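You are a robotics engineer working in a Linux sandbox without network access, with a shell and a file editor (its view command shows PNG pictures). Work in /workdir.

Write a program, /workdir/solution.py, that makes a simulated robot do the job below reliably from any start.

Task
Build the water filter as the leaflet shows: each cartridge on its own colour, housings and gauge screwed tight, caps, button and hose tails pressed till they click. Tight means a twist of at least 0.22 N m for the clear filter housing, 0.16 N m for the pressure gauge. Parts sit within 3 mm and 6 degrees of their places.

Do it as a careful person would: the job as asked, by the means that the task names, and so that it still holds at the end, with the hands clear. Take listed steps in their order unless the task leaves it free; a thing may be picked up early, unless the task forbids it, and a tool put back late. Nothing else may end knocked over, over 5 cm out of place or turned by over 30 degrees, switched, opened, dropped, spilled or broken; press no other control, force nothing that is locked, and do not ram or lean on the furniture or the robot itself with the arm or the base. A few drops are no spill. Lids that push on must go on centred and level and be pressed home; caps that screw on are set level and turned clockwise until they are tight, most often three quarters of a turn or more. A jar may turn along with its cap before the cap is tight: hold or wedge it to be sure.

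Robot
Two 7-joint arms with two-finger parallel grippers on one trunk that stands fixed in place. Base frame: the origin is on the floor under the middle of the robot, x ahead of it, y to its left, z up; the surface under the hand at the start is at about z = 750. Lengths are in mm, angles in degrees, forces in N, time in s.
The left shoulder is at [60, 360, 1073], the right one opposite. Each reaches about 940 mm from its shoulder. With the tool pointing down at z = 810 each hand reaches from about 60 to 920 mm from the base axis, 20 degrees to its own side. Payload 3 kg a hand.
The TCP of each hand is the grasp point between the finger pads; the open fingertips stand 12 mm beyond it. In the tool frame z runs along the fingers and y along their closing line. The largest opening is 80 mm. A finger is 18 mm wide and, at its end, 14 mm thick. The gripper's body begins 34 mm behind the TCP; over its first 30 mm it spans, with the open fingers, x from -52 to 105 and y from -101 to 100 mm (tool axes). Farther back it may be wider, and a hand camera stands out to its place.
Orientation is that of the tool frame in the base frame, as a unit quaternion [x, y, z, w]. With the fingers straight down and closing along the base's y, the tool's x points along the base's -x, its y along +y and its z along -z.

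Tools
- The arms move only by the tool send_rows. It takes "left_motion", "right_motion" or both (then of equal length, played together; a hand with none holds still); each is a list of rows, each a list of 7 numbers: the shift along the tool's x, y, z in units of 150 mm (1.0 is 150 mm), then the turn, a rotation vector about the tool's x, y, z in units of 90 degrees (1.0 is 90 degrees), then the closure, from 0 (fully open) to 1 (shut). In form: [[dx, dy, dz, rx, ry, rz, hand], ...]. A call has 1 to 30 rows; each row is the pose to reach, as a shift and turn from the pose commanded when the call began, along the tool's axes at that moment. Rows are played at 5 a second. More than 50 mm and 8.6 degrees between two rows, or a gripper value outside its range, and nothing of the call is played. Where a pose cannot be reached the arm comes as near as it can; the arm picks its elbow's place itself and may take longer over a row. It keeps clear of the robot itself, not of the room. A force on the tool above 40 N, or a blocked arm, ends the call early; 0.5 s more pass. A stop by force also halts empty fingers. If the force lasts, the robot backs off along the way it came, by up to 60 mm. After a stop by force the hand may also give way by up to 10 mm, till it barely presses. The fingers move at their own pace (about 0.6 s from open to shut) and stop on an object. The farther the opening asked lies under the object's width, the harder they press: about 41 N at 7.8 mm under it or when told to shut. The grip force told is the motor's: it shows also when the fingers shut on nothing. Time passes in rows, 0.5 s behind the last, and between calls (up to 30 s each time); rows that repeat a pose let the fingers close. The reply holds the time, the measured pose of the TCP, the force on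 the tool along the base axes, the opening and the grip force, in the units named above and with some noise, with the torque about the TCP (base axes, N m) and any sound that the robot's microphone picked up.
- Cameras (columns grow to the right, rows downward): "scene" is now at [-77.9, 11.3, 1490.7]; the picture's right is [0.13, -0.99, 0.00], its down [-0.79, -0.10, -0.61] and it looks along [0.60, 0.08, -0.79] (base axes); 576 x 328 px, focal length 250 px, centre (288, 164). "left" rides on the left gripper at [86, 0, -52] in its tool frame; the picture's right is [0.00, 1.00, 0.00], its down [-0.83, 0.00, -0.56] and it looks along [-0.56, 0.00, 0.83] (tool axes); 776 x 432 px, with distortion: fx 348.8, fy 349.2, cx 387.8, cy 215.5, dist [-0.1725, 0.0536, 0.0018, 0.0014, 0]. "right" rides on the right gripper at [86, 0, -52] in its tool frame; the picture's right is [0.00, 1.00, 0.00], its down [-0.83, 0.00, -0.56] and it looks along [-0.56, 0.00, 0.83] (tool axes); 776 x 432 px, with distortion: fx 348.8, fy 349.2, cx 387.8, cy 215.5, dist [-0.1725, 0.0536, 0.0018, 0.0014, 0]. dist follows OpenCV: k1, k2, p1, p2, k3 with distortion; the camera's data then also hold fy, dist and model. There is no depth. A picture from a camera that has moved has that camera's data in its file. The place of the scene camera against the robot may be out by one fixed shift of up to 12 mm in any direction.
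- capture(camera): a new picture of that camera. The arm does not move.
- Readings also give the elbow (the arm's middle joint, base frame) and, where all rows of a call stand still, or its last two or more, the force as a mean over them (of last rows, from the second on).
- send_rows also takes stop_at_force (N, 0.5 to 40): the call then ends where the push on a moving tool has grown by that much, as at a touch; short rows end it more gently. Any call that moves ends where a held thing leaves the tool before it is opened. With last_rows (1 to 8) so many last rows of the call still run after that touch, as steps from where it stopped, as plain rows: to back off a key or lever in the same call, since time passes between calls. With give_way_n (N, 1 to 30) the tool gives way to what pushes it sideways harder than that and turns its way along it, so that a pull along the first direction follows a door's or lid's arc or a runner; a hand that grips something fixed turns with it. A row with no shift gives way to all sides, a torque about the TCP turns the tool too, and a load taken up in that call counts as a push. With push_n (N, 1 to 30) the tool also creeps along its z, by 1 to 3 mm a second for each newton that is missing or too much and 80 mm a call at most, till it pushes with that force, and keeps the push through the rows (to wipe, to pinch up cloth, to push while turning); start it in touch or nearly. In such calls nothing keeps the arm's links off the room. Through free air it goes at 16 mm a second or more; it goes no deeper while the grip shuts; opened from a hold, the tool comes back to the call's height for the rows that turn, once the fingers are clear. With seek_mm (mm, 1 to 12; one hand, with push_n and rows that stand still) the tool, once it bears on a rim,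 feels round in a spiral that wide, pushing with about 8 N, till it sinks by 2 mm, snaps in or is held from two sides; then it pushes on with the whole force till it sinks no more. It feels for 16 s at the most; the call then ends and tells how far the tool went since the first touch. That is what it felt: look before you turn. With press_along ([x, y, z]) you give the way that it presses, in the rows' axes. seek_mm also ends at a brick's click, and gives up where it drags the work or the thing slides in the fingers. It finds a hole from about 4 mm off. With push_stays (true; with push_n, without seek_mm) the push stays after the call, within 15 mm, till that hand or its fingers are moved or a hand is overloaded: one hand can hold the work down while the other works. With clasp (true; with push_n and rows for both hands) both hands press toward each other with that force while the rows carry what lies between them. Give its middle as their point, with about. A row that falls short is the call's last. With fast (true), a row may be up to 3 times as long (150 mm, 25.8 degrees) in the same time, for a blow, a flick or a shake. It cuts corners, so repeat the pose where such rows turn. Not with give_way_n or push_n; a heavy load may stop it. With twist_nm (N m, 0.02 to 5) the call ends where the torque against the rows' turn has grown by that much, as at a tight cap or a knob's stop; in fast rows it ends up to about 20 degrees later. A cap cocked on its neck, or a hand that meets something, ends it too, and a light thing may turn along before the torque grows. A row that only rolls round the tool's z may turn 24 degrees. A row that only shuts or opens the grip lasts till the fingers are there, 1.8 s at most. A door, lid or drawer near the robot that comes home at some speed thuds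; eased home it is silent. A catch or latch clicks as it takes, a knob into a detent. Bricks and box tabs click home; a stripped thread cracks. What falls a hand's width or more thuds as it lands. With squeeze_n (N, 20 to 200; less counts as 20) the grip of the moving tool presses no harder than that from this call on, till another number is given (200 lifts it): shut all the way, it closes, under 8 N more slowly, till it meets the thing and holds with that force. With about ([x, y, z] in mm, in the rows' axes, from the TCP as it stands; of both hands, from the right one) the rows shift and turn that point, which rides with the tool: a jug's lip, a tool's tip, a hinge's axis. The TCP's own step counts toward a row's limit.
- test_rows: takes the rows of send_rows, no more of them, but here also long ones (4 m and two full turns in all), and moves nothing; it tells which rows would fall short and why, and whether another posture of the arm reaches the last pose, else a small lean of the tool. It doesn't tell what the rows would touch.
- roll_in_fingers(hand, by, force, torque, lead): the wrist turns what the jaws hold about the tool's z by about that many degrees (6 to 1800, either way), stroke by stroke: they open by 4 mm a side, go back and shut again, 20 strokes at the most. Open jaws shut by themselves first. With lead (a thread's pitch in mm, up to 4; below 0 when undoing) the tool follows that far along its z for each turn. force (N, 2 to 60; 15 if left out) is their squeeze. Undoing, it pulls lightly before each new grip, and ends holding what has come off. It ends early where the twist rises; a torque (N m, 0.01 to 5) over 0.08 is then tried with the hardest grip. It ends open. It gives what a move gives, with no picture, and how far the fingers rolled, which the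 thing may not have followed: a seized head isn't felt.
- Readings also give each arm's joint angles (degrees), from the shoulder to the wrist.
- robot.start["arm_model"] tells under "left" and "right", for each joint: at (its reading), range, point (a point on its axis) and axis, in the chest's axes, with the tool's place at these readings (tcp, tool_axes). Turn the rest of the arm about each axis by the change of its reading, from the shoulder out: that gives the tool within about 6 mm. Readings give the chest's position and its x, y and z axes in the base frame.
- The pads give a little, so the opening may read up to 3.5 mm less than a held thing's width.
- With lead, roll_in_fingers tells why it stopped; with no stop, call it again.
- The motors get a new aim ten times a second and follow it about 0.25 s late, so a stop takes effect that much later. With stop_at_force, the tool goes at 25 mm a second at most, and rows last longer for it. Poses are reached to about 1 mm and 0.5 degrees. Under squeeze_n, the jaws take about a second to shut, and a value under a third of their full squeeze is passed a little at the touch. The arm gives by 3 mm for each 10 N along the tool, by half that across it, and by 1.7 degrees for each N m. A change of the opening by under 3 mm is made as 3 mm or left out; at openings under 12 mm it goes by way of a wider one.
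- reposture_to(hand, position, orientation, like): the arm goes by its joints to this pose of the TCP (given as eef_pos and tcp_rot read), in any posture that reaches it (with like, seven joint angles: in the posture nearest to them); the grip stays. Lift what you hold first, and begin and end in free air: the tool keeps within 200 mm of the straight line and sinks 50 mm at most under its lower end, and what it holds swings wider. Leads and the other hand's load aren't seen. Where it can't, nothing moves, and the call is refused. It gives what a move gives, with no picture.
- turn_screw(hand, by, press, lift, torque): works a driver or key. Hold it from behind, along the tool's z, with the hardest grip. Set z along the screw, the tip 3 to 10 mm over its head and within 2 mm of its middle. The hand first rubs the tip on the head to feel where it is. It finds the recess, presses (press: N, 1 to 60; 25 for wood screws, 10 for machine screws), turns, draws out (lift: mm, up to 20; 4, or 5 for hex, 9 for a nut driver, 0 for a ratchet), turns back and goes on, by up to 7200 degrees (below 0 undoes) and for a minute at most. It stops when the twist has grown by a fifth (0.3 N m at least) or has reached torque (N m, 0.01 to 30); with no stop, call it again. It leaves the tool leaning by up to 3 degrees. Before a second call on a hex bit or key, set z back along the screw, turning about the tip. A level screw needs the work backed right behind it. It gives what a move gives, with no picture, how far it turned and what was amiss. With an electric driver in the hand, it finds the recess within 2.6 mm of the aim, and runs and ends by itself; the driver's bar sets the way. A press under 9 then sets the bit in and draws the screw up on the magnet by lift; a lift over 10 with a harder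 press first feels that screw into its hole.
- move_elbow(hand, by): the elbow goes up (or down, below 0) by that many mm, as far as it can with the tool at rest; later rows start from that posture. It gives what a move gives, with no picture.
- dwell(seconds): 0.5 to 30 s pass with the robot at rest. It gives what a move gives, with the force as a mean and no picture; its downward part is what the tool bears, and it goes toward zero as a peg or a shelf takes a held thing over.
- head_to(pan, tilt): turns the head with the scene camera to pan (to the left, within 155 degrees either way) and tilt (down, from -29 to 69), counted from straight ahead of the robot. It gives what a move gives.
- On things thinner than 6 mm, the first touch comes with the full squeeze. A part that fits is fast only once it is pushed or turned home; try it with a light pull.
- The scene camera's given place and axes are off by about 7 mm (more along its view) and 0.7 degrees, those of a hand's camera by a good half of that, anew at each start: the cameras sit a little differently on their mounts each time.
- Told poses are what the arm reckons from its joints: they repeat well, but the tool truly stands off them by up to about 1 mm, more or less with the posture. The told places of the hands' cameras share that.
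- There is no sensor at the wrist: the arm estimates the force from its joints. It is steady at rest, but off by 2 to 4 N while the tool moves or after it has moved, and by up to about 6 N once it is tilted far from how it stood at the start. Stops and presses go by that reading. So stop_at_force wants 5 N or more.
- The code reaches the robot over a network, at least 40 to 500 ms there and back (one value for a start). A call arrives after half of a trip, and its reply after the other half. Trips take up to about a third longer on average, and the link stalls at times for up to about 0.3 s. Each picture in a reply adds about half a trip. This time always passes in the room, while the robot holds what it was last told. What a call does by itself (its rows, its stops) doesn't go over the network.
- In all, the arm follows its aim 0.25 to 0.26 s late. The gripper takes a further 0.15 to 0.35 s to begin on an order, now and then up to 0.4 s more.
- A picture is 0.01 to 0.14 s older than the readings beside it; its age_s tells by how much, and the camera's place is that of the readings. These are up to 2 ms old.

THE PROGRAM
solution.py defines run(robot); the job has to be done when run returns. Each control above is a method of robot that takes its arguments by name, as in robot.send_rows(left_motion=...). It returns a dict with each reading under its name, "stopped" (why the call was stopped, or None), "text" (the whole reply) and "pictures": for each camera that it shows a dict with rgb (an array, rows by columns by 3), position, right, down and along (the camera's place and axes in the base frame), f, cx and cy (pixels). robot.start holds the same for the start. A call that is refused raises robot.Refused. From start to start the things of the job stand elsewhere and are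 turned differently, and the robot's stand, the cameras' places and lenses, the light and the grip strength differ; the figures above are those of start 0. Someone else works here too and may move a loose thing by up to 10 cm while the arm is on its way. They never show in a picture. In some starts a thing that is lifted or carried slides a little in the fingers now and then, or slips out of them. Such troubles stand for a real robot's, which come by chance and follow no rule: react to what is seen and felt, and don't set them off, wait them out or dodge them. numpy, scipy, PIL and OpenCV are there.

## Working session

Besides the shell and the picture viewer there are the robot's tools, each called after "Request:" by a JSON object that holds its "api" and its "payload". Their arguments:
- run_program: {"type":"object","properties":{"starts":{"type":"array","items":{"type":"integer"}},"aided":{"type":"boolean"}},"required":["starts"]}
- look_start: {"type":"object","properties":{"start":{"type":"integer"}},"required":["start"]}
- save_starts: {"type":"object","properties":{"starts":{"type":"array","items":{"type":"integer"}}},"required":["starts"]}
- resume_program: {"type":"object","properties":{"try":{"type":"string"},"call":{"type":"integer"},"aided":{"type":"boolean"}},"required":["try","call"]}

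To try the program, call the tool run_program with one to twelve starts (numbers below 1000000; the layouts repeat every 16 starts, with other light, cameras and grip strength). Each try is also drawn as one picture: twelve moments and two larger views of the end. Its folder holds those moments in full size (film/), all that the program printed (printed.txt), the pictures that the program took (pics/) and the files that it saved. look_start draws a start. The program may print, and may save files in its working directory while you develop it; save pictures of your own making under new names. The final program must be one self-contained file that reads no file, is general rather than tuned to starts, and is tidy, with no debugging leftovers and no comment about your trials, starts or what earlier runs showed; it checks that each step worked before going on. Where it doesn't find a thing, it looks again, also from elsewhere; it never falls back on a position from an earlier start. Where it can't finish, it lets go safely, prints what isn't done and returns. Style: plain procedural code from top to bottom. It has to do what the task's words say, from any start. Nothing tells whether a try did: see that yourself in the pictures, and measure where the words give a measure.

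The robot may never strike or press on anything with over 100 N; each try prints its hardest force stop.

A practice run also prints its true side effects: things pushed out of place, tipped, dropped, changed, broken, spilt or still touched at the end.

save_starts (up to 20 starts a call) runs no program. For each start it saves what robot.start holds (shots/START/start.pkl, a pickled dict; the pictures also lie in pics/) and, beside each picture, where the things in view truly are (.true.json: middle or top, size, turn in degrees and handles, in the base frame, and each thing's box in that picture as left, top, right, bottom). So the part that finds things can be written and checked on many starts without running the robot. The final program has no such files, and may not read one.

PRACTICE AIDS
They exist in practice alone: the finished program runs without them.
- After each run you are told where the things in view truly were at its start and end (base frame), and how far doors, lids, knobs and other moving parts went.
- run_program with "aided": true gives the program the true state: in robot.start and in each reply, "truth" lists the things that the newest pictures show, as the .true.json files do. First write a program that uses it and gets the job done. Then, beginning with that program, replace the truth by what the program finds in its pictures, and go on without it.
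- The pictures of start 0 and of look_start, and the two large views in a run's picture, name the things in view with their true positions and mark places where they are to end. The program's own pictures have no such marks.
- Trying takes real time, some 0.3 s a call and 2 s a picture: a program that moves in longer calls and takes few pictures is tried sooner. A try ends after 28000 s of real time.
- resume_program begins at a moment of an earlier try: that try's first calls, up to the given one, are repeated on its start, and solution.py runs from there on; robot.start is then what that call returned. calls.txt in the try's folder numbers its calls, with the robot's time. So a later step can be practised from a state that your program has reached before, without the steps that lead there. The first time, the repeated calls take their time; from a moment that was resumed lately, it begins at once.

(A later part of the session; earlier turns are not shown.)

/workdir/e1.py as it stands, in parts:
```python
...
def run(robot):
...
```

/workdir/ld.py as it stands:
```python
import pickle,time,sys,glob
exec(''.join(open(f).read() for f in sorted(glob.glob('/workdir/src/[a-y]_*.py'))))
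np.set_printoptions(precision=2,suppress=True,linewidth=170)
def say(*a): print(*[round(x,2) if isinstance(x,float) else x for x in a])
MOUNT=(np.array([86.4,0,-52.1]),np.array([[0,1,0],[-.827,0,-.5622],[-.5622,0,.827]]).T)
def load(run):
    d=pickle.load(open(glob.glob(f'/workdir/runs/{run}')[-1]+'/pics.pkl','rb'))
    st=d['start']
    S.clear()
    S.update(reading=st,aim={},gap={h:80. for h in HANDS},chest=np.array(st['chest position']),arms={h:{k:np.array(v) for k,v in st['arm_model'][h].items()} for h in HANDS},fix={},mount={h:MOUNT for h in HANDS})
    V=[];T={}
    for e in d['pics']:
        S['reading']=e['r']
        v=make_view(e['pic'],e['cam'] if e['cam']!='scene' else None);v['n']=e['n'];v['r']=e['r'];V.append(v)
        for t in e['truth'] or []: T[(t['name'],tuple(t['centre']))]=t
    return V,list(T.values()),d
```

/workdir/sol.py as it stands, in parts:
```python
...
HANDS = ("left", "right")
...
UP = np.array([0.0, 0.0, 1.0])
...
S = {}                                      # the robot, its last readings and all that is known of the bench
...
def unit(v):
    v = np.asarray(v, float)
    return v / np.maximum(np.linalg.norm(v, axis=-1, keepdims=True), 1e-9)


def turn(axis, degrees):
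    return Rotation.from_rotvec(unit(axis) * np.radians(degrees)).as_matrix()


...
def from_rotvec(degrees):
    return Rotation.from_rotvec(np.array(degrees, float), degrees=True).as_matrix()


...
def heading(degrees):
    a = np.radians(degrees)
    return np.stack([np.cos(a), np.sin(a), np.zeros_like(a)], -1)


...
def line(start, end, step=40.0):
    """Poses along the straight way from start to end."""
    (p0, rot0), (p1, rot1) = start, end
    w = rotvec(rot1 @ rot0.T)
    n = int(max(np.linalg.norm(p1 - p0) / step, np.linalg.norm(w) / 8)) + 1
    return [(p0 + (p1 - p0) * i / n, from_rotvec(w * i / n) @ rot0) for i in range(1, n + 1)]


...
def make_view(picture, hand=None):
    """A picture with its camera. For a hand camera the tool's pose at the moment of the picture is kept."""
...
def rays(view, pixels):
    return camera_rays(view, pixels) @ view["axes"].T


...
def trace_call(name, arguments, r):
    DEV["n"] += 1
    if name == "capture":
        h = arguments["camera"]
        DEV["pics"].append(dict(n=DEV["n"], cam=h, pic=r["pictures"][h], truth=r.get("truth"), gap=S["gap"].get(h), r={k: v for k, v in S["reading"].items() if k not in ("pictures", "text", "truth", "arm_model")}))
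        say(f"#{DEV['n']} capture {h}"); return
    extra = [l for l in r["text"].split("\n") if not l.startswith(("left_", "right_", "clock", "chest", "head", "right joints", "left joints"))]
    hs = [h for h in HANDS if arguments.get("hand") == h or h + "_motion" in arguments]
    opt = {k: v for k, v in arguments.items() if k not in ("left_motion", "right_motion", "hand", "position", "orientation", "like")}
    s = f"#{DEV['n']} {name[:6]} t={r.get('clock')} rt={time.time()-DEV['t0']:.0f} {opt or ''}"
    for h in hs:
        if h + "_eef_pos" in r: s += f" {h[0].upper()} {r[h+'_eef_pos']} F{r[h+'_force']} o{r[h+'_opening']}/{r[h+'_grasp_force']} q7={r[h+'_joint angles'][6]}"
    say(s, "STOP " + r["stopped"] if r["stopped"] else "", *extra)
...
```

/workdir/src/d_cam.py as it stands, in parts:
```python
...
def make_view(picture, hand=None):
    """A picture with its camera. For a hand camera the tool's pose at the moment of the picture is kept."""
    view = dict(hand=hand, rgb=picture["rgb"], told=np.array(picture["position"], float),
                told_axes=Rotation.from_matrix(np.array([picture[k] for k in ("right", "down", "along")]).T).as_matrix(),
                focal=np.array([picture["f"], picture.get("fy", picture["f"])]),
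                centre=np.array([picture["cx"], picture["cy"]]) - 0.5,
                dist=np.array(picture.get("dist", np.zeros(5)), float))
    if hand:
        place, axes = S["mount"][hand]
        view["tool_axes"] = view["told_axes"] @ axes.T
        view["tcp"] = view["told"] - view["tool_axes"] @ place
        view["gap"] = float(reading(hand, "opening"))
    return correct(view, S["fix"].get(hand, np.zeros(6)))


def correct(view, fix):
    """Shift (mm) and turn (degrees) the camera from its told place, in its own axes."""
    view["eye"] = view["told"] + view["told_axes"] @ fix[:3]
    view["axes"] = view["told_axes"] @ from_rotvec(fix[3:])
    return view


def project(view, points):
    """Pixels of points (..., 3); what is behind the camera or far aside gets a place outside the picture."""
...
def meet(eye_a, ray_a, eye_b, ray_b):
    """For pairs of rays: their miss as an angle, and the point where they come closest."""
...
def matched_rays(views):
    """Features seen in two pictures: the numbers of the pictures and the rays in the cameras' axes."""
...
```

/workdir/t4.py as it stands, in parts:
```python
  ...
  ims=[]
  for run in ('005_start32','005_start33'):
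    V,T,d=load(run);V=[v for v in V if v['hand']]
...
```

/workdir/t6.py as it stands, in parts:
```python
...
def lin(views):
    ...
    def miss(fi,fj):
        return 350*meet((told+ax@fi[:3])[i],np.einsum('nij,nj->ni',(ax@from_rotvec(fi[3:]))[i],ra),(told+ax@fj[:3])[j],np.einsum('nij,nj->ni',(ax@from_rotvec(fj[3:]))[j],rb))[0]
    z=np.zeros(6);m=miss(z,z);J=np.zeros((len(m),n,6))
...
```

```bash
cd /workdir
cat >> src/d_cam.py <<'E'

def sample(image, pixels):
    pixels = np.asarray(pixels, np.float32)
    flat = pixels.reshape(-1, 2)
    flat = np.pad(flat, ((0, -len(flat) % 512 or 512 * (len(flat) == 0)), (0, 0))).reshape(-1, 512, 2)
    values = cv2.remap(image, flat, None, cv2.INTER_LINEAR, borderMode=cv2.BORDER_REPLICATE)
    return values.reshape((-1,) + image.shape[2:])[:pixels.size // 2].reshape(pixels.shape[:-1] + image.shape[2:])


def edge_pixels(view, edges):
    """Pixels and outward normals of edge points, each given as (point, step along the edge, step outward)."""
    px = project(view, edges)
    normal = unit(px[:, 1] - px[:, 0])[:, ::-1] * [1, -1]
    return px[:, 0], normal * np.sign(((px[:, 2] - px[:, 0]) * normal).sum(1))[:, None]


def pad_edges(view):
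    """The four edges of each black finger pad that the hand's own camera sees well."""
    along, edges = np.linspace(0, 1, 8)[:, None], []
    for side in (-1, 1):
        for a, b, out in (((8.34, 9.41, -3.6), (8.34, 9.41, 7.9), (0, 1, 0)), ((6.3, 8.06, -5.56), (-6.3, 8.06, -5.56), (0, 1, 0)),
                          ((8.34, 2.5, 9.94), (8.34, 7.9, 9.94), (0, 0, 1)), ((-8.34, 1.5, -5.56), (-8.34, 6.6, -5.56), (-1, 0, 0))):
            p = np.array(a) * (1 - along) + np.array(b) * along + [0, view["gap"] / 2, 0]
            edges.append(np.stack([p, p + 0.02 * (np.array(b) - a), p + 0.3 * np.array(out)], 1) * [1, side, 1])
    return edge_pixels(view, view["tcp"] + np.concatenate(edges) @ view["tool_axes"].T)


def find_pads(views):
    """Where the pads' edges are in the mean of one hand's pictures, in which all but the fingers is blurred."""
    grey = cv2.GaussianBlur(np.mean([view["rgb"].mean(2) for view in views], 0).astype(np.float32) + 1, (0, 0), 1)
    shifts = np.stack(np.meshgrid(np.arange(-45, 46.0), np.arange(-45, 46.0)), -1).reshape(-1, 1, 2)
    steps, found = np.arange(-7, 7.01, 0.25), []
    for px, normal in zip(*(np.split(a, 2) for a in pad_edges(views[0]))):
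        bright = lambda out: np.log(sample(grey, px + shifts + out * normal))
        px = px + shifts[(np.minimum(bright(2.5) - bright(-2.5), 0.7) - 0.5 * bright(-4)).mean(1).argmax()]
        profile = sample(grey, px[:, None] + normal[:, None] * steps[:, None])
        found.append(px + normal * peak_centre(profile[:, 4:] - profile[:, :-4], steps[2:-2])[:, None])
    return np.concatenate(found)


def peak_centre(strength, steps, best=None):
    """For each row, the middle of its highest (or the given) peak."""
    best = strength.argmax(1) if best is None else best
    weight = np.maximum(strength - 0.6 * strength[np.arange(len(best)), best, None], 0) + 1e-9
    weight = weight * (np.abs(steps - steps[best, None]) < 2.1)
    return (weight * steps).sum(1) / weight.sum(1)


def calibrate(views):
    """Find how the hand cameras really sit, from features seen in several pictures and from the finger pads."""
    i, j, ray_a, ray_b = matched_rays(views)
    told, axes = np.array([v["told"] for v in views]), np.array([v["told_axes"] for v in views])
    hand_of = np.array([HANDS.index(v["hand"]) for v in views])
    own = [[v for v in views if v["hand"] == hand] for hand in HANDS]
    pads = [find_pads(group) for group in own]

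    def misses(x):
        fixes = x[:12].reshape(2, 6)[hand_of] + x[12:].reshape(-1, 6)
        eyes, turned = told + np.einsum("nij,nj->ni", axes, fixes[:, :3]), axes @ from_rotvec(fixes[:, 3:])
        miss, points = meet(eyes[i], np.einsum("nij,nj->ni", turned[i], ray_a), eyes[j], np.einsum("nij,nj->ni", turned[j], ray_b))
        rows = [350 * miss]
        for group, found, fix in zip(own, pads, x[:12].reshape(2, 6)):
            px, normal = pad_edges(correct(group[0], fix))
            rows.append(((found - px) * normal).sum(1))
        return np.concatenate(rows), points

    spread = np.r_[np.tile([3, 3, 4, 0.3, 0.3, 0.3], 2), np.tile([0.3, 0.3, 0.3, 0.03, 0.03, 0.03], len(views))]
    x = np.zeros(len(spread))
    for n, scale in enumerate((15, 10, 6, 4, 3, 2, 1.5, 1, 0.7, 0.7, 0.7, 0.7)):
        miss, points = misses(x)
        if n % 4 == 0:
            jac = np.stack([(misses(x + 0.05 * e)[0] - miss) / 0.05 for e in np.eye(len(x))], 1)
        weight = 1 / (scale ** 2 + miss ** 2)
        x -= np.linalg.solve(jac.T @ (jac * weight[:, None]) + np.diag(spread ** -2), jac.T @ (weight * miss) + x / spread ** 2)
    for group, hand, fix in zip(own, HANDS, x[:12].reshape(2, 6)):
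        S["fix"][hand] = fix
        for view in group:
            correct(view, fix)
    return points[np.abs(miss[:len(i)]) < 0.7]

E
cat >> ld.py <<'E'
import os
def loadc(run):
    V,T,d=load(run);f='/workdir/v/fix_'+run.replace('*','')+'.pkl'
    if os.path.exists(f): S['fix'],S['pts']=pickle.load(open(f,'rb'))
    else:
        S['pts']=calibrate([v for v in V if v['hand'] and v['gap']>70][:10]);pickle.dump((S['fix'],S['pts']),open(f,'wb'))
    for v in V:
        if v['hand']: correct(v,S['fix'][v['hand']])
    return V,T,d
E
cat > t8.py <<'E'
exec(open('ld.py').read())
for s in range(48,60):
    t=time.time();V,T,d=loadc(f'006_start{s}')
    print(s,S['fix']['left'],S['fix']['right'],len(S['pts']),'%.1f'%(time.time()-t))
    if s>51: continue
    rg=np.array([t['centre'] for t in T if 'ring' in t['name']]);m=rg.mean(0)+[0,310,0]
    g=np.stack(np.meshgrid(np.arange(-120,121,10),np.arange(-330,331,10),[0]),-1).reshape(-1,3)+[m[0],m[1],757]
    g2=np.stack(np.meshgrid(np.arange(-120,201,10),np.r_[-450:-400:10,400:500:10],[0]),-1).reshape(-1,3)+[m[0],m[1],750]
    for v in V[:8]:
        o=[]
        for G in (g,g2):
            u=project(v,G);ok=(u>5).all(1)&(u<np.array(v['rgb'].shape[1::-1])-5).all(1)
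            o.append(np.median(sample(v['rgb'],u[ok]),0) if ok.sum()>20 else None)
        print('   ',v['hand'],*o,v['rgb'].mean().round(),np.median(v['rgb'][400:420,150:170].reshape(-1,3),0) if v['hand'] else '')
E
python3 t8.py
```

```text
48 [-0.54 -3.7   8.43 -0.11 -0.26  0.36] [-2.27  3.64 -1.83  0.72 -0.25  0.34] 956 4.5
    None [72. 82. 91.] [137. 116.  81.] 101.0 
    left [61. 76. 86.] [107.  90.  65.] 84.0 [155. 163. 165.]
    left [57. 70. 79.] [121.5 104.5  75. ] 89.0 [165. 173. 175.]
    left [61. 75. 86.] [125. 107.  77.] 88.0 [132. 140. 140.]
    left [62. 76. 86.] [152. 128.  92.] 92.0 [108. 114. 112.]
    left [53. 65. 72.] [97. 84. 60.] 75.0 [87. 91. 87.]
    left [50. 60. 66.] [96. 82. 59.] 74.0 [11. 10.  9.]
    right [66. 74. 87.] [130. 106.  74.] 90.0 [124. 130. 132.]
49 [ 2.61 -4.78  3.61  0.54  0.04 -0.49] [-1.66  2.18  3.58  0.35 -0.03  0.55] 751 5.3
    None [ 89. 100. 107.] [158. 133.  91.] 119.0 
    left [ 87. 100. 113.] [152. 129.  94.] 107.0 [174.5 181.  182.5]
    left [74. 86. 97.] [115. 100.  77.] 99.0 [178. 186. 189.]
    left [ 87. 101. 115.] [128. 108.  79.] 104.0 [167.5 173.5 174. ]
    left [ 82.  96. 111.] [124. 105.  76.] 101.0 [118. 121. 117.]
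    left [ 82.  96. 105.] [130. 110.  80.] 95.0 [109.5 113.  110. ]
    left [ 79.  93. 102.] [131.  112.   81.5] 98.0 [150.5 130.  107. ]
    right [76. 86. 93.] [144. 118.  81.] 97.0 [138.5 141.  139. ]
50 [-1.97 -0.14  2.53  0.35  0.   -0.24] [-2.71 -1.08 -0.08  0.23  0.2  -0.22] 672 4.9
    None [74. 79. 83.] [134. 105.  68.] 99.0 
    left [64. 74. 80.] [105.  84.  55.] 76.0 [76. 77. 70.]
    left [57. 69. 70.] [98. 79. 52.] 79.0 [126. 128. 121.]
    left [60.5 73.  82. ] [110.  89.  58.] 80.0 [78. 76. 67.]
    left [58. 70. 75.] [125. 100.  64.] 77.0 [70. 68. 60.]
    left [64. 72. 74.] [118.  96.  64.] 81.0 [83.  83.  77.5]
    left [55. 62. 64.] [106.  86.  57.] 72.0 [41. 41. 38.]
    right [ 97. 105. 115.] [195. 151.  94.] 124.0 [236. 230. 208.]
51 [-1.59 -2.93  1.67 -0.06  0.07 -0.14] [-2.9   4.85  2.63  0.05  0.02  0.14] 778 4.5
    None [ 87.  94. 109.] [162. 129.  86.] 120.0 
    left [72. 85. 93.] [129. 102.  69.] 96.0 [176. 175. 169.]
    left [68. 84. 93.] [141. 111.  77.] 109.0 [193. 192. 187.]
    left [ 71.  84. 100.] [136. 109.  74.] 95.0 [147. 146. 140.]
    left [ 74.  89. 106.] [161.5 132.   88. ] 101.0 [133. 131. 122.]
    left [73. 83. 89.] [138. 110.  75.] 102.0 [125. 122. 111.]
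    left [74. 83. 88.] [142. 113.  77.] 104.0 [70. 69. 68.]
    right [ 95. 103. 115.] [176. 141.  94.] 123.0 [116. 112. 103.]
52 [-1.03  0.77  7.37  0.22  0.46 -0.07] [-2.24  0.56 -5.75  0.04 -0.07 -0.04] 706 5.7
53 [ 1.78  2.36 -1.04  0.02  0.04  0.19] [-4.38  2.99 -9.32 -0.16  0.14  0.04] 717 4.0
54 [-1.36 -1.26 -0.02  0.26  0.29  0.1 ] [ 4.24 -0.7  -1.06 -0.03 -0.31 -0.45] 789 4.7
55 [ 0.84 -4.28  0.16 -0.03  0.06 -0.17] [ 2.5   0.92 -2.55  0.17 -0.    0.03] 895 5.2
56 [ 0.83 -1.59  1.13 -0.02 -0.14  0.1 ] [-3.57  0.8   1.85  0.27 -0.02 -0.05] 906 5.4
57 [-2.27  2.45 -0.29  0.17 -0.28 -0.05] [ 4.82  0.64 -2.88  0.13 -0.7   0.08] 659 4.6
58 [ 1.18 -0.78 -5.83  0.35  0.17 -0.14] [-0.01  2.15 -1.33 -0.07 -0.18  0.35] 773 4.7
59 [0.22 0.49 5.06 0.05 0.   0.05] [-0.05 -2.1  -0.54 -0.09  0.21  0.07] 1115 5.3
```

```bash
cd /workdir; cat > t9.py <<'E'
exec(open('ld.py').read())
import json
V,T,d=load('005_start32')
V=[]
for f in sorted(glob.glob('runs/003_start0/pics/*t.json')):
    p=json.load(open(f));p['rgb']=cv2.imread(f[:-4]+'png')[...,::-1].copy();h='left' if 'left' in f else 'right'
    S['reading']={h+'_opening':80.};V.append(make_view(p,h));V[-1]['n']=int(f.split('/')[-1][:3])
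pts=calibrate(V);print(S['fix']);W={v['n']:v for v in V}
pickle.dump(V,open('v/close0.pkl','wb'))
def ortho(v,c,ex,ey,lim,s,g=10):
    u=np.arange(lim[0],lim[1],1/s);w=np.arange(lim[2],lim[3],1/s);U,Wv=np.meshgrid(u,w)
    im=sample(v['rgb'][...,::-1].copy(),project(v,np.array(c)+U[...,None]*ex+Wv[...,None]*ey));im=(255*(im/255.)**.7).astype('u1')
    o=im.copy()
    for a in range(-200,200,g):
        x=int((a-lim[0])*s);y=int((a-lim[2])*s);col=(0,255,0) if a else (0,0,255)
        cv2.line(o,(x,0),(x,3000),col,1);cv2.line(o,(0,y),(3000,y),col,1)
        cv2.putText(im,str(a),(x+2,12),0,.35,(255,255,0));cv2.putText(im,str(a),(2,y-2),0,.35,(255,255,0))
    return cv2.addWeighted(im,.75,o,.25,0)
ex=heading(95.);ey=-heading(185.)
a=ortho(W[16],[564,43,791],ex,ey,(-145,145,-75,75),4)
def side(v,c,ax,lim,s):
    ax=unit(ax);n=unit(np.cross(ax,np.array(c)-v['eye']));return ortho(v,c,ax,n,lim,s,5 if s>5 else 10)
b=side(W[26],[434,-84,765.5],[0,-1,-.17],(-30,30,-20,20),8)
c=side(W[28],[337,-332,766],[0,-.84,.545],(-25,25,-25,25),8)
e=side(W[22],[374,119,784],heading(-34.),(-90,90,-35,35),5)
f=side(W[19],np.array([564,43,790])+ey*-24,UP,(-15,45,-32,32),7)
g=side(W[28],[398,-250,772],UP,(-35,35,-35,35),6)
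H=np.zeros((1420,1700,3),'u1')
def put(im,x,y):H[y:y+im.shape[0],x:x+im.shape[1]]=im
put(a,0,0);put(b,1180,0);put(c,1180,330);put(e,0,610);put(f,0,970);put(g,430,970)
put(ortho(W[28],[398,-250,774],np.array([1,0,0]),np.array([0,1,0]),(-35,35,-35,35),6,5),860,970)
put(side(W[22],[418,19,810],UP,(-60,60,-22,22),5),950,740)
cv2.imwrite('v/a.png',H)
E
python3 t9.py
```

```text
{'left': array([ 1.6 , -1.4 ,  5.66,  0.12, -0.05, -0.31]), 'right': array([ 2.6 , -2.17, -6.38, -0.34, -0.11, -0.21])}
```

View /workdir/v/a.png

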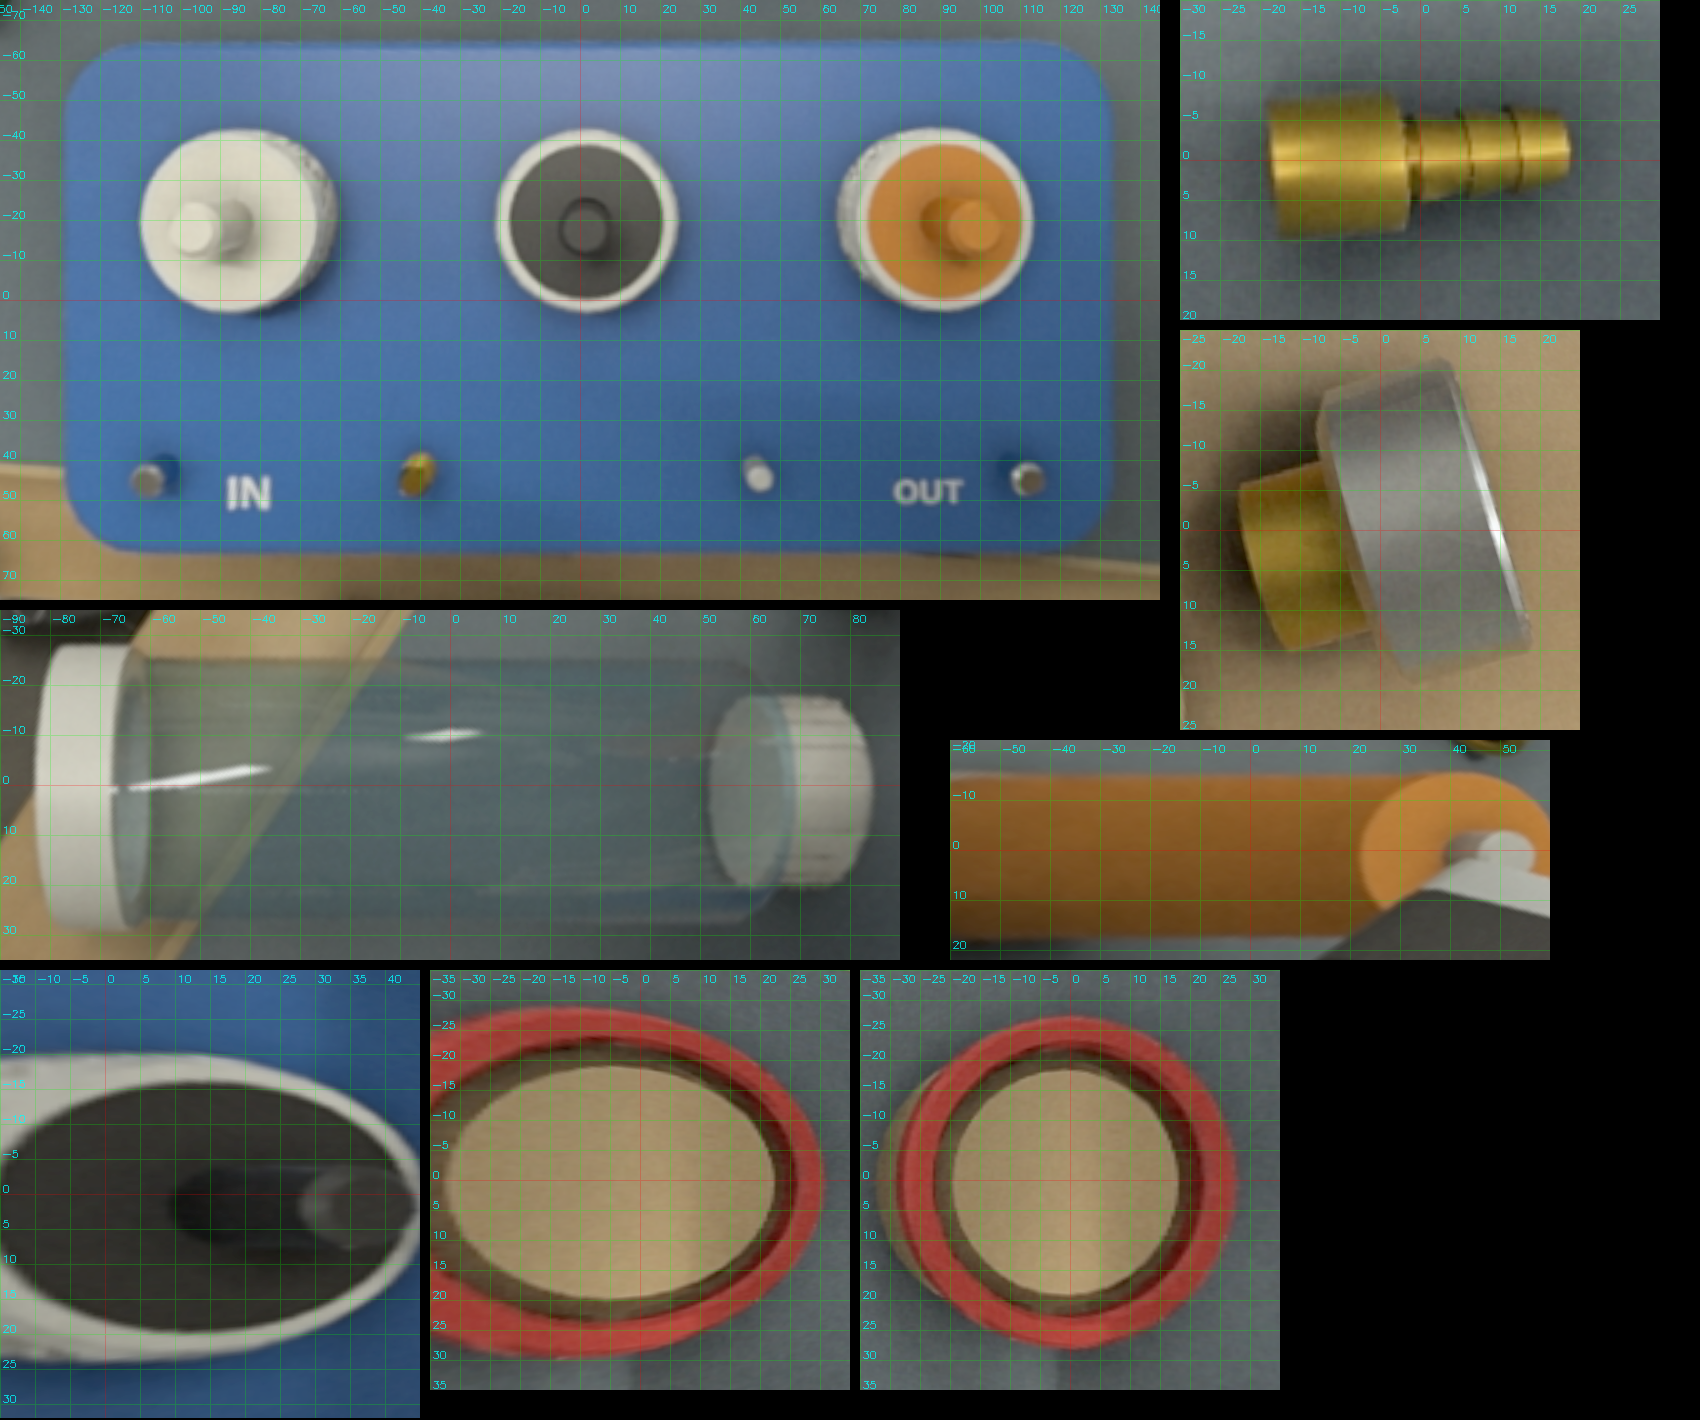

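```bash
cd /workdir
cat > src/e_model.py <<'E'

# ---------------------------------------------------------------- the things' shapes

TABLE_Z, MAT_Z = 750.0, 757.0
SLAB = 30.0                                 # height of the base's top face over its foot
# Round parts, from the socket up, as tubes: colour, inner radius, outer radius, from, to.
SHAPES = {
    "button": [("yellow", 0, 10, 0, 17)],
    "tail": [("brass", 0, 9, 0, 17), ("brass", 0, 5.3, 17, 36)],
    "gauge": [("steel", 0, 19, 12, 28.8), ("white", 0, 17.3, 28.8, 29), ("brass", 0, 10.5, 0, 12)],
    "ring": [("red", 23, 28, 0, 5)],
    "cap": [("green", 0, 13, 0, 14)],
    "housing": [("white", 0, 18.5, 136, 152), ("white", 22.5, 27, 0, 12), ("clear", 0, 25.3, 12, 136)],
}
COLOURS = ("white", "black", "orange")
for colour in COLOURS:
    SHAPES[colour] = [(colour, 0, 16, 3, 97), ("steel", 0, 5, 97, 106), ("steel", 0, 16.3, 0, 3)]
# Places on the base, in its own axes.
BOSSES = {"white": (-84.0, 20.0), "black": (0.0, 20.0), "orange": (84.0, 20.0)}
PEGS = {"in": (-105.0, -42.0), "gauge": (-42.0, -42.0), "button": (42.0, -42.0), "out": (105.0, -42.0)}
BOSS_TOP, SPIGOT_TOP, PEG_TOP = 44.0, 66.0, 40.0


def new_thing(kind, p, rot):
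    return dict(kind=kind, p=np.array(p, float), rot=np.array(rot, float), state="loose")


def height_of(kind):
    return max(piece[4] for piece in SHAPES[kind])


def middle(thing):
    return thing["p"] + thing["rot"][:, 2] * height_of(thing["kind"]) / 2


def own_tubes(kind):
    """Colour, x, y, inner radius, outer radius, from, to."""
    if kind != "base":
        return [(c, 0, 0, *sizes) for c, *sizes in SHAPES[kind]]
    tubes = [("blue", x, y, 0, 19, 1, SLAB - 1) for x in (-115.5, 115.5) for y in (-46.5, 46.5)]
    for colour, (x, y) in BOSSES.items():
        tubes += [("white", x, y, 0, 21.5, SLAB, BOSS_TOP - 0.2), (colour, x, y, 0, 18, BOSS_TOP - 0.2, BOSS_TOP),
                  (colour, x, y, 0, 5.7, BOSS_TOP, SPIGOT_TOP)]
    return tubes + [({"gauge": "brass", "button": "white"}.get(name, "chrome"), x, y, 0, 3.7, SLAB, PEG_TOP)
                    for name, (x, y) in PEGS.items()]


def finger_boxes(gap):
    """Lower and upper corners in the tool's axes."""
    half = gap / 2
    boxes = [((-9, half, -6), (9, half + 14.5, 12)), ((-10, half + 8, -14), (10, half + 21, -5)),
             ((-11, half + 11, -34), (11, half + 27, -14))]
    return boxes + [((a[0], -b[1], a[2]), (b[0], -a[1], b[2])) for a, b in boxes]


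def solids(things, view):
    """All opaque tubes and boxes of these things and of the camera's own fingers."""
    tubes, boxes = [], []
    for thing in things:
        p, rot = thing["p"], thing["rot"]
        tubes += [(id(thing), c, p + rot @ (x, y, z0), rot[:, 2], inner, outer, z1 - z0)
                  for c, x, y, inner, outer, z0, z1 in own_tubes(thing["kind"]) if c != "clear"]
        if thing["kind"] == "base":
            boxes += [(id(thing), "blue", p, rot, (-x, -y, 1), (x, y, SLAB - 1)) for x, y in ((134.5, 46.5), (115.5, 65.5))]
    if view["hand"]:
        boxes += [(0, "finger", view["tcp"], view["tool_axes"], np.subtract(a, 0.7), np.add(b, 0.7))
                  for a, b in finger_boxes(view["gap"])]
    return tubes, boxes


def cast(eye, targets, tubes, boxes):
    """For rays from the eye through the targets: the number of the first solid met (-1: none) and how far it is."""
    d, far = unit(targets - eye), [np.full((len(targets), 1), 1e6)]
    with np.errstate(invalid="ignore", divide="ignore"):
        if tubes:
            foot, axis, inner, outer, length = (np.array(column) for column in list(zip(*tubes))[2:])
            o = eye - foot
            oz, dz = (o * axis).sum(1), d @ axis.T
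            a, b, c = 1 - dz * dz + 1e-12, d @ o.T - oz * dz, (o * o).sum(1) - oz * oz
            root, hole = np.sqrt(b * b - a * (c - outer ** 2)), np.sqrt(b * b - a * (c - inner ** 2))
            enter = np.maximum((-b - root) / a, np.minimum(-oz / dz, (length - oz) / dz))
            leave = np.minimum((-b + root) / a, np.maximum(-oz / dz, (length - oz) / dz))
            enter = np.where((enter > (-b - hole) / a) & (enter < (-b + hole) / a), (-b + hole) / a, enter)
            far.append(np.where((enter < leave) & (enter > 0), enter, np.inf))
        for _, _, p, rot, low, high in boxes:
            o, e = (eye - p) @ rot, d @ rot
            enter, leave = np.minimum((low - o) / e, (high - o) / e).max(1), np.maximum((low - o) / e, (high - o) / e).min(1)
            far.append(np.where((enter < leave) & (enter > 0), enter, np.inf)[:, None])
    far = np.hstack(far)
    return far.argmin(1) - 1, far.min(1)


def in_picture(view, px, border=4):
    return ((px > border) & (px < np.array(view["rgb"].shape[1::-1]) - 1 - border)).all(-1)

E
cat >> ld.py <<'E'
KN={'blue':'base','red':'ring','white':'white','black':'black','orange':'orange','brass':'tail','yellow':'button','pressure':'gauge','green':'cap','clear':'housing'}
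def truth_things(T):
    out=[]
    for t in T:
        k=KN.get(t['name'].split()[0])
        if k is None or not any(w in t['name'] for w in('filter','seal','cartr','tail','button','gauge','end cap')) or 'board' in t['name']: continue
        h=66 if k=='base' else height_of(k)
        th=new_thing(k,np.array(t['centre'])-[0,0,h/2],turn(UP,t['yaw']+(90 if k=='base' else 0)-0));th['t']=t
        if k=='base': th['rot']=turn(UP,t['yaw'])
        out.append(th)
    return out
E
cat > t10.py <<'E'
exec(open('ld.py').read())
st={}
for s in range(48,60):
    V,T,d=loadc(f'006_start{s}');th=truth_things(T);up=[t for t in th if t['t']['tilt']<3]
    m=np.mean([t['p'] for t in th if t['kind']=='ring'],0)+[0,310,0]
    g=np.stack(np.meshgrid(np.arange(-120,121,10),np.arange(-330,331,10),[0]),-1).reshape(-1,3)+[m[0],m[1],757]
    g2=np.stack(np.meshgrid(np.arange(-120,201,10),np.r_[-450:-400:10,400:500:10],[0]),-1).reshape(-1,3)+[m[0],m[1],750]
    for h in HANDS:
        vs=[v for v in V if v['hand']==h][:5]
        get=lambda G:np.concatenate([sample(v['rgb'],project(v,G)[in_picture(v,project(v,G))]) for v in vs])
        gain=np.array([80,90,100])/np.median(get(g),0)
        st.setdefault('mat',[]).append(get(g)*gain);st.setdefault('wood',[]).append(get(g2)*gain)
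        for v in vs:
            px=np.stack(np.meshgrid(np.arange(0,776,2.),np.arange(0,432,2.)),-1)
            tubes,boxes=solids(up,v);k,far=cast(v['eye'],v['eye']+rays(v,px.reshape(-1,2)),tubes,boxes);k=k.reshape(px.shape[:2])
            im=cv2.GaussianBlur(v['rgb'].astype('f'),(0,0),.7)[::2,::2]*gain;kinds={id(t):t['kind'] for t in up};kinds[0]='f'
            for i,sd in enumerate(tubes+boxes):
                mk=cv2.erode((k==i).astype('u1'),np.ones((3,3)))>0
                if mk.any(): st.setdefault(kinds[sd[0]]+':'+sd[1],[]).append(im[mk][::1+mk.sum()//200])
            for t in th:
                if t['kind']=='tail':
                    u=project(v,np.array(t['t']['centre'])+np.random.randn(30,3)*1.5);st.setdefault('tail',[]).append(sample(v['rgb'],u[in_picture(v,u)])*gain)
for k in sorted(st):
    c=np.concatenate(st[k])+6;f=np.c_[np.log(c[:,0]/c[:,1]),np.log(c[:,1]/c[:,2]),np.log(c.mean(1)/96)]
    print(k.ljust(15),len(c),*[np.percentile(f[:,i],[4,12,50,88,96]) for i in range(3)])
E
python3 t10.py
```

```text
base:black      8784 [-0.04 -0.01  0.04  0.09  0.11] [-0.11 -0.03  0.03  0.08  0.09] [-1.42 -1.13 -0.82 -0.53 -0.33]
base:blue       81411 [-0.67 -0.64 -0.54 -0.38 -0.28] [-0.61 -0.59 -0.55 -0.49 -0.43] [-0.38 -0.15  0.05  0.21  0.28]
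base:brass      254 [0.18 0.21 0.28 0.34 0.37] [0.37 0.51 0.85 1.17 1.34] [-0.5  -0.35 -0.04  0.27  0.4 ]
base:chrome     469 [-0.72 -0.52 -0.06  0.04  0.08] [-0.6  -0.53 -0.17 -0.01  0.04] [-0.5  -0.39  0.05  0.38  0.59]
base:orange     8644 [0.45 0.51 0.56 0.61 0.66] [0.54 0.78 1.02 1.19 1.32] [-0.2  -0.05  0.15  0.32  0.41]
base:white      20047 [-0.02 -0.    0.03  0.09  0.11] [-0.05 -0.    0.05  0.09  0.11] [-0.07  0.2   0.6   0.82  0.9 ]
black:black     10721 [-0.02  0.    0.05  0.1   0.12] [-0.03 -0.01  0.03  0.08  0.12] [-1.34 -1.2  -0.92 -0.69 -0.61]
black:steel     743 [0.   0.01 0.06 0.08 0.09] [0.01 0.03 0.05 0.08 0.1 ] [-0.22  0.01  0.45  0.67  0.73]
button:yellow   3465 [0.16 0.17 0.21 0.25 0.27] [0.7  0.8  1.09 1.41 1.52] [-0.49 -0.23  0.42  0.61  0.66]
cap:green       16626 [-0.85 -0.81 -0.68 -0.51 -0.44] [0.45 0.51 0.66 0.77 0.81] [-0.76 -0.39  0.    0.24  0.34]
f:finger        128480 [-0.05 -0.01  0.04  0.12  0.23] [-0.02  0.01  0.06  0.13  0.37] [-0.91 -0.7   0.23  0.7   0.82]
gauge:brass     1 [0.04 0.04 0.04 0.04 0.04] [0.02 0.02 0.02 0.02 0.02] [0.72 0.72 0.72 0.72 0.72]
gauge:steel     2231 [-0.12 -0.11 -0.05  0.13  0.22] [-0.09 -0.08 -0.03  0.18  0.35] [-0.42 -0.36 -0.22  0.11  0.27]
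gauge:white     8985 [-0.01  0.    0.02  0.09  0.09] [0.01 0.03 0.05 0.08 0.1 ] [0.49 0.65 0.85 0.97 1.06]
housing:white   2866 [-0.09 -0.03  0.08  0.1   0.11] [-0.02  0.02  0.07  0.12  0.13] [-0.24 -0.01  0.56  0.84  0.92]
mat             142438 [-0.61 -0.5  -0.09  0.05  0.37] [-0.57 -0.53 -0.06  0.06  0.4 ] [-0.61 -0.25  0.02  0.23  0.56]
orange:orange   13202 [0.49 0.51 0.56 0.61 0.63] [0.74 0.81 0.89 0.98 1.04] [-0.58 -0.43 -0.07  0.26  0.35]
orange:steel    1292 [-0.    0.01  0.08  0.2   0.3 ] [0.01 0.03 0.07 0.16 0.26] [-0.18  0.07  0.56  0.79  0.84]
ring:red        7123 [0.86 0.94 1.05 1.16 1.22] [0.05 0.07 0.12 0.18 0.25] [-0.56 -0.26 -0.01  0.12  0.19]
tail            4816 [0.11 0.18 0.29 0.36 0.4 ] [0.19 0.7  1.03 1.34 1.56] [-0.67 -0.51  0.02  0.52  0.71]
white:steel     1069 [-0.    0.01  0.06  0.09  0.1 ] [0.02 0.03 0.06 0.1  0.11] [0.06 0.23 0.55 0.77 0.85]
white:white     10466 [0.01 0.02 0.07 0.12 0.14] [0.04 0.05 0.08 0.13 0.15] [-0.04  0.11  0.47  0.77  0.87]
wood            31318 [-0.03  0.03  0.22  0.28  0.3 ] [0.05 0.12 0.36 0.42 0.44] [-0.49  0.02  0.3   0.48  0.57]
```

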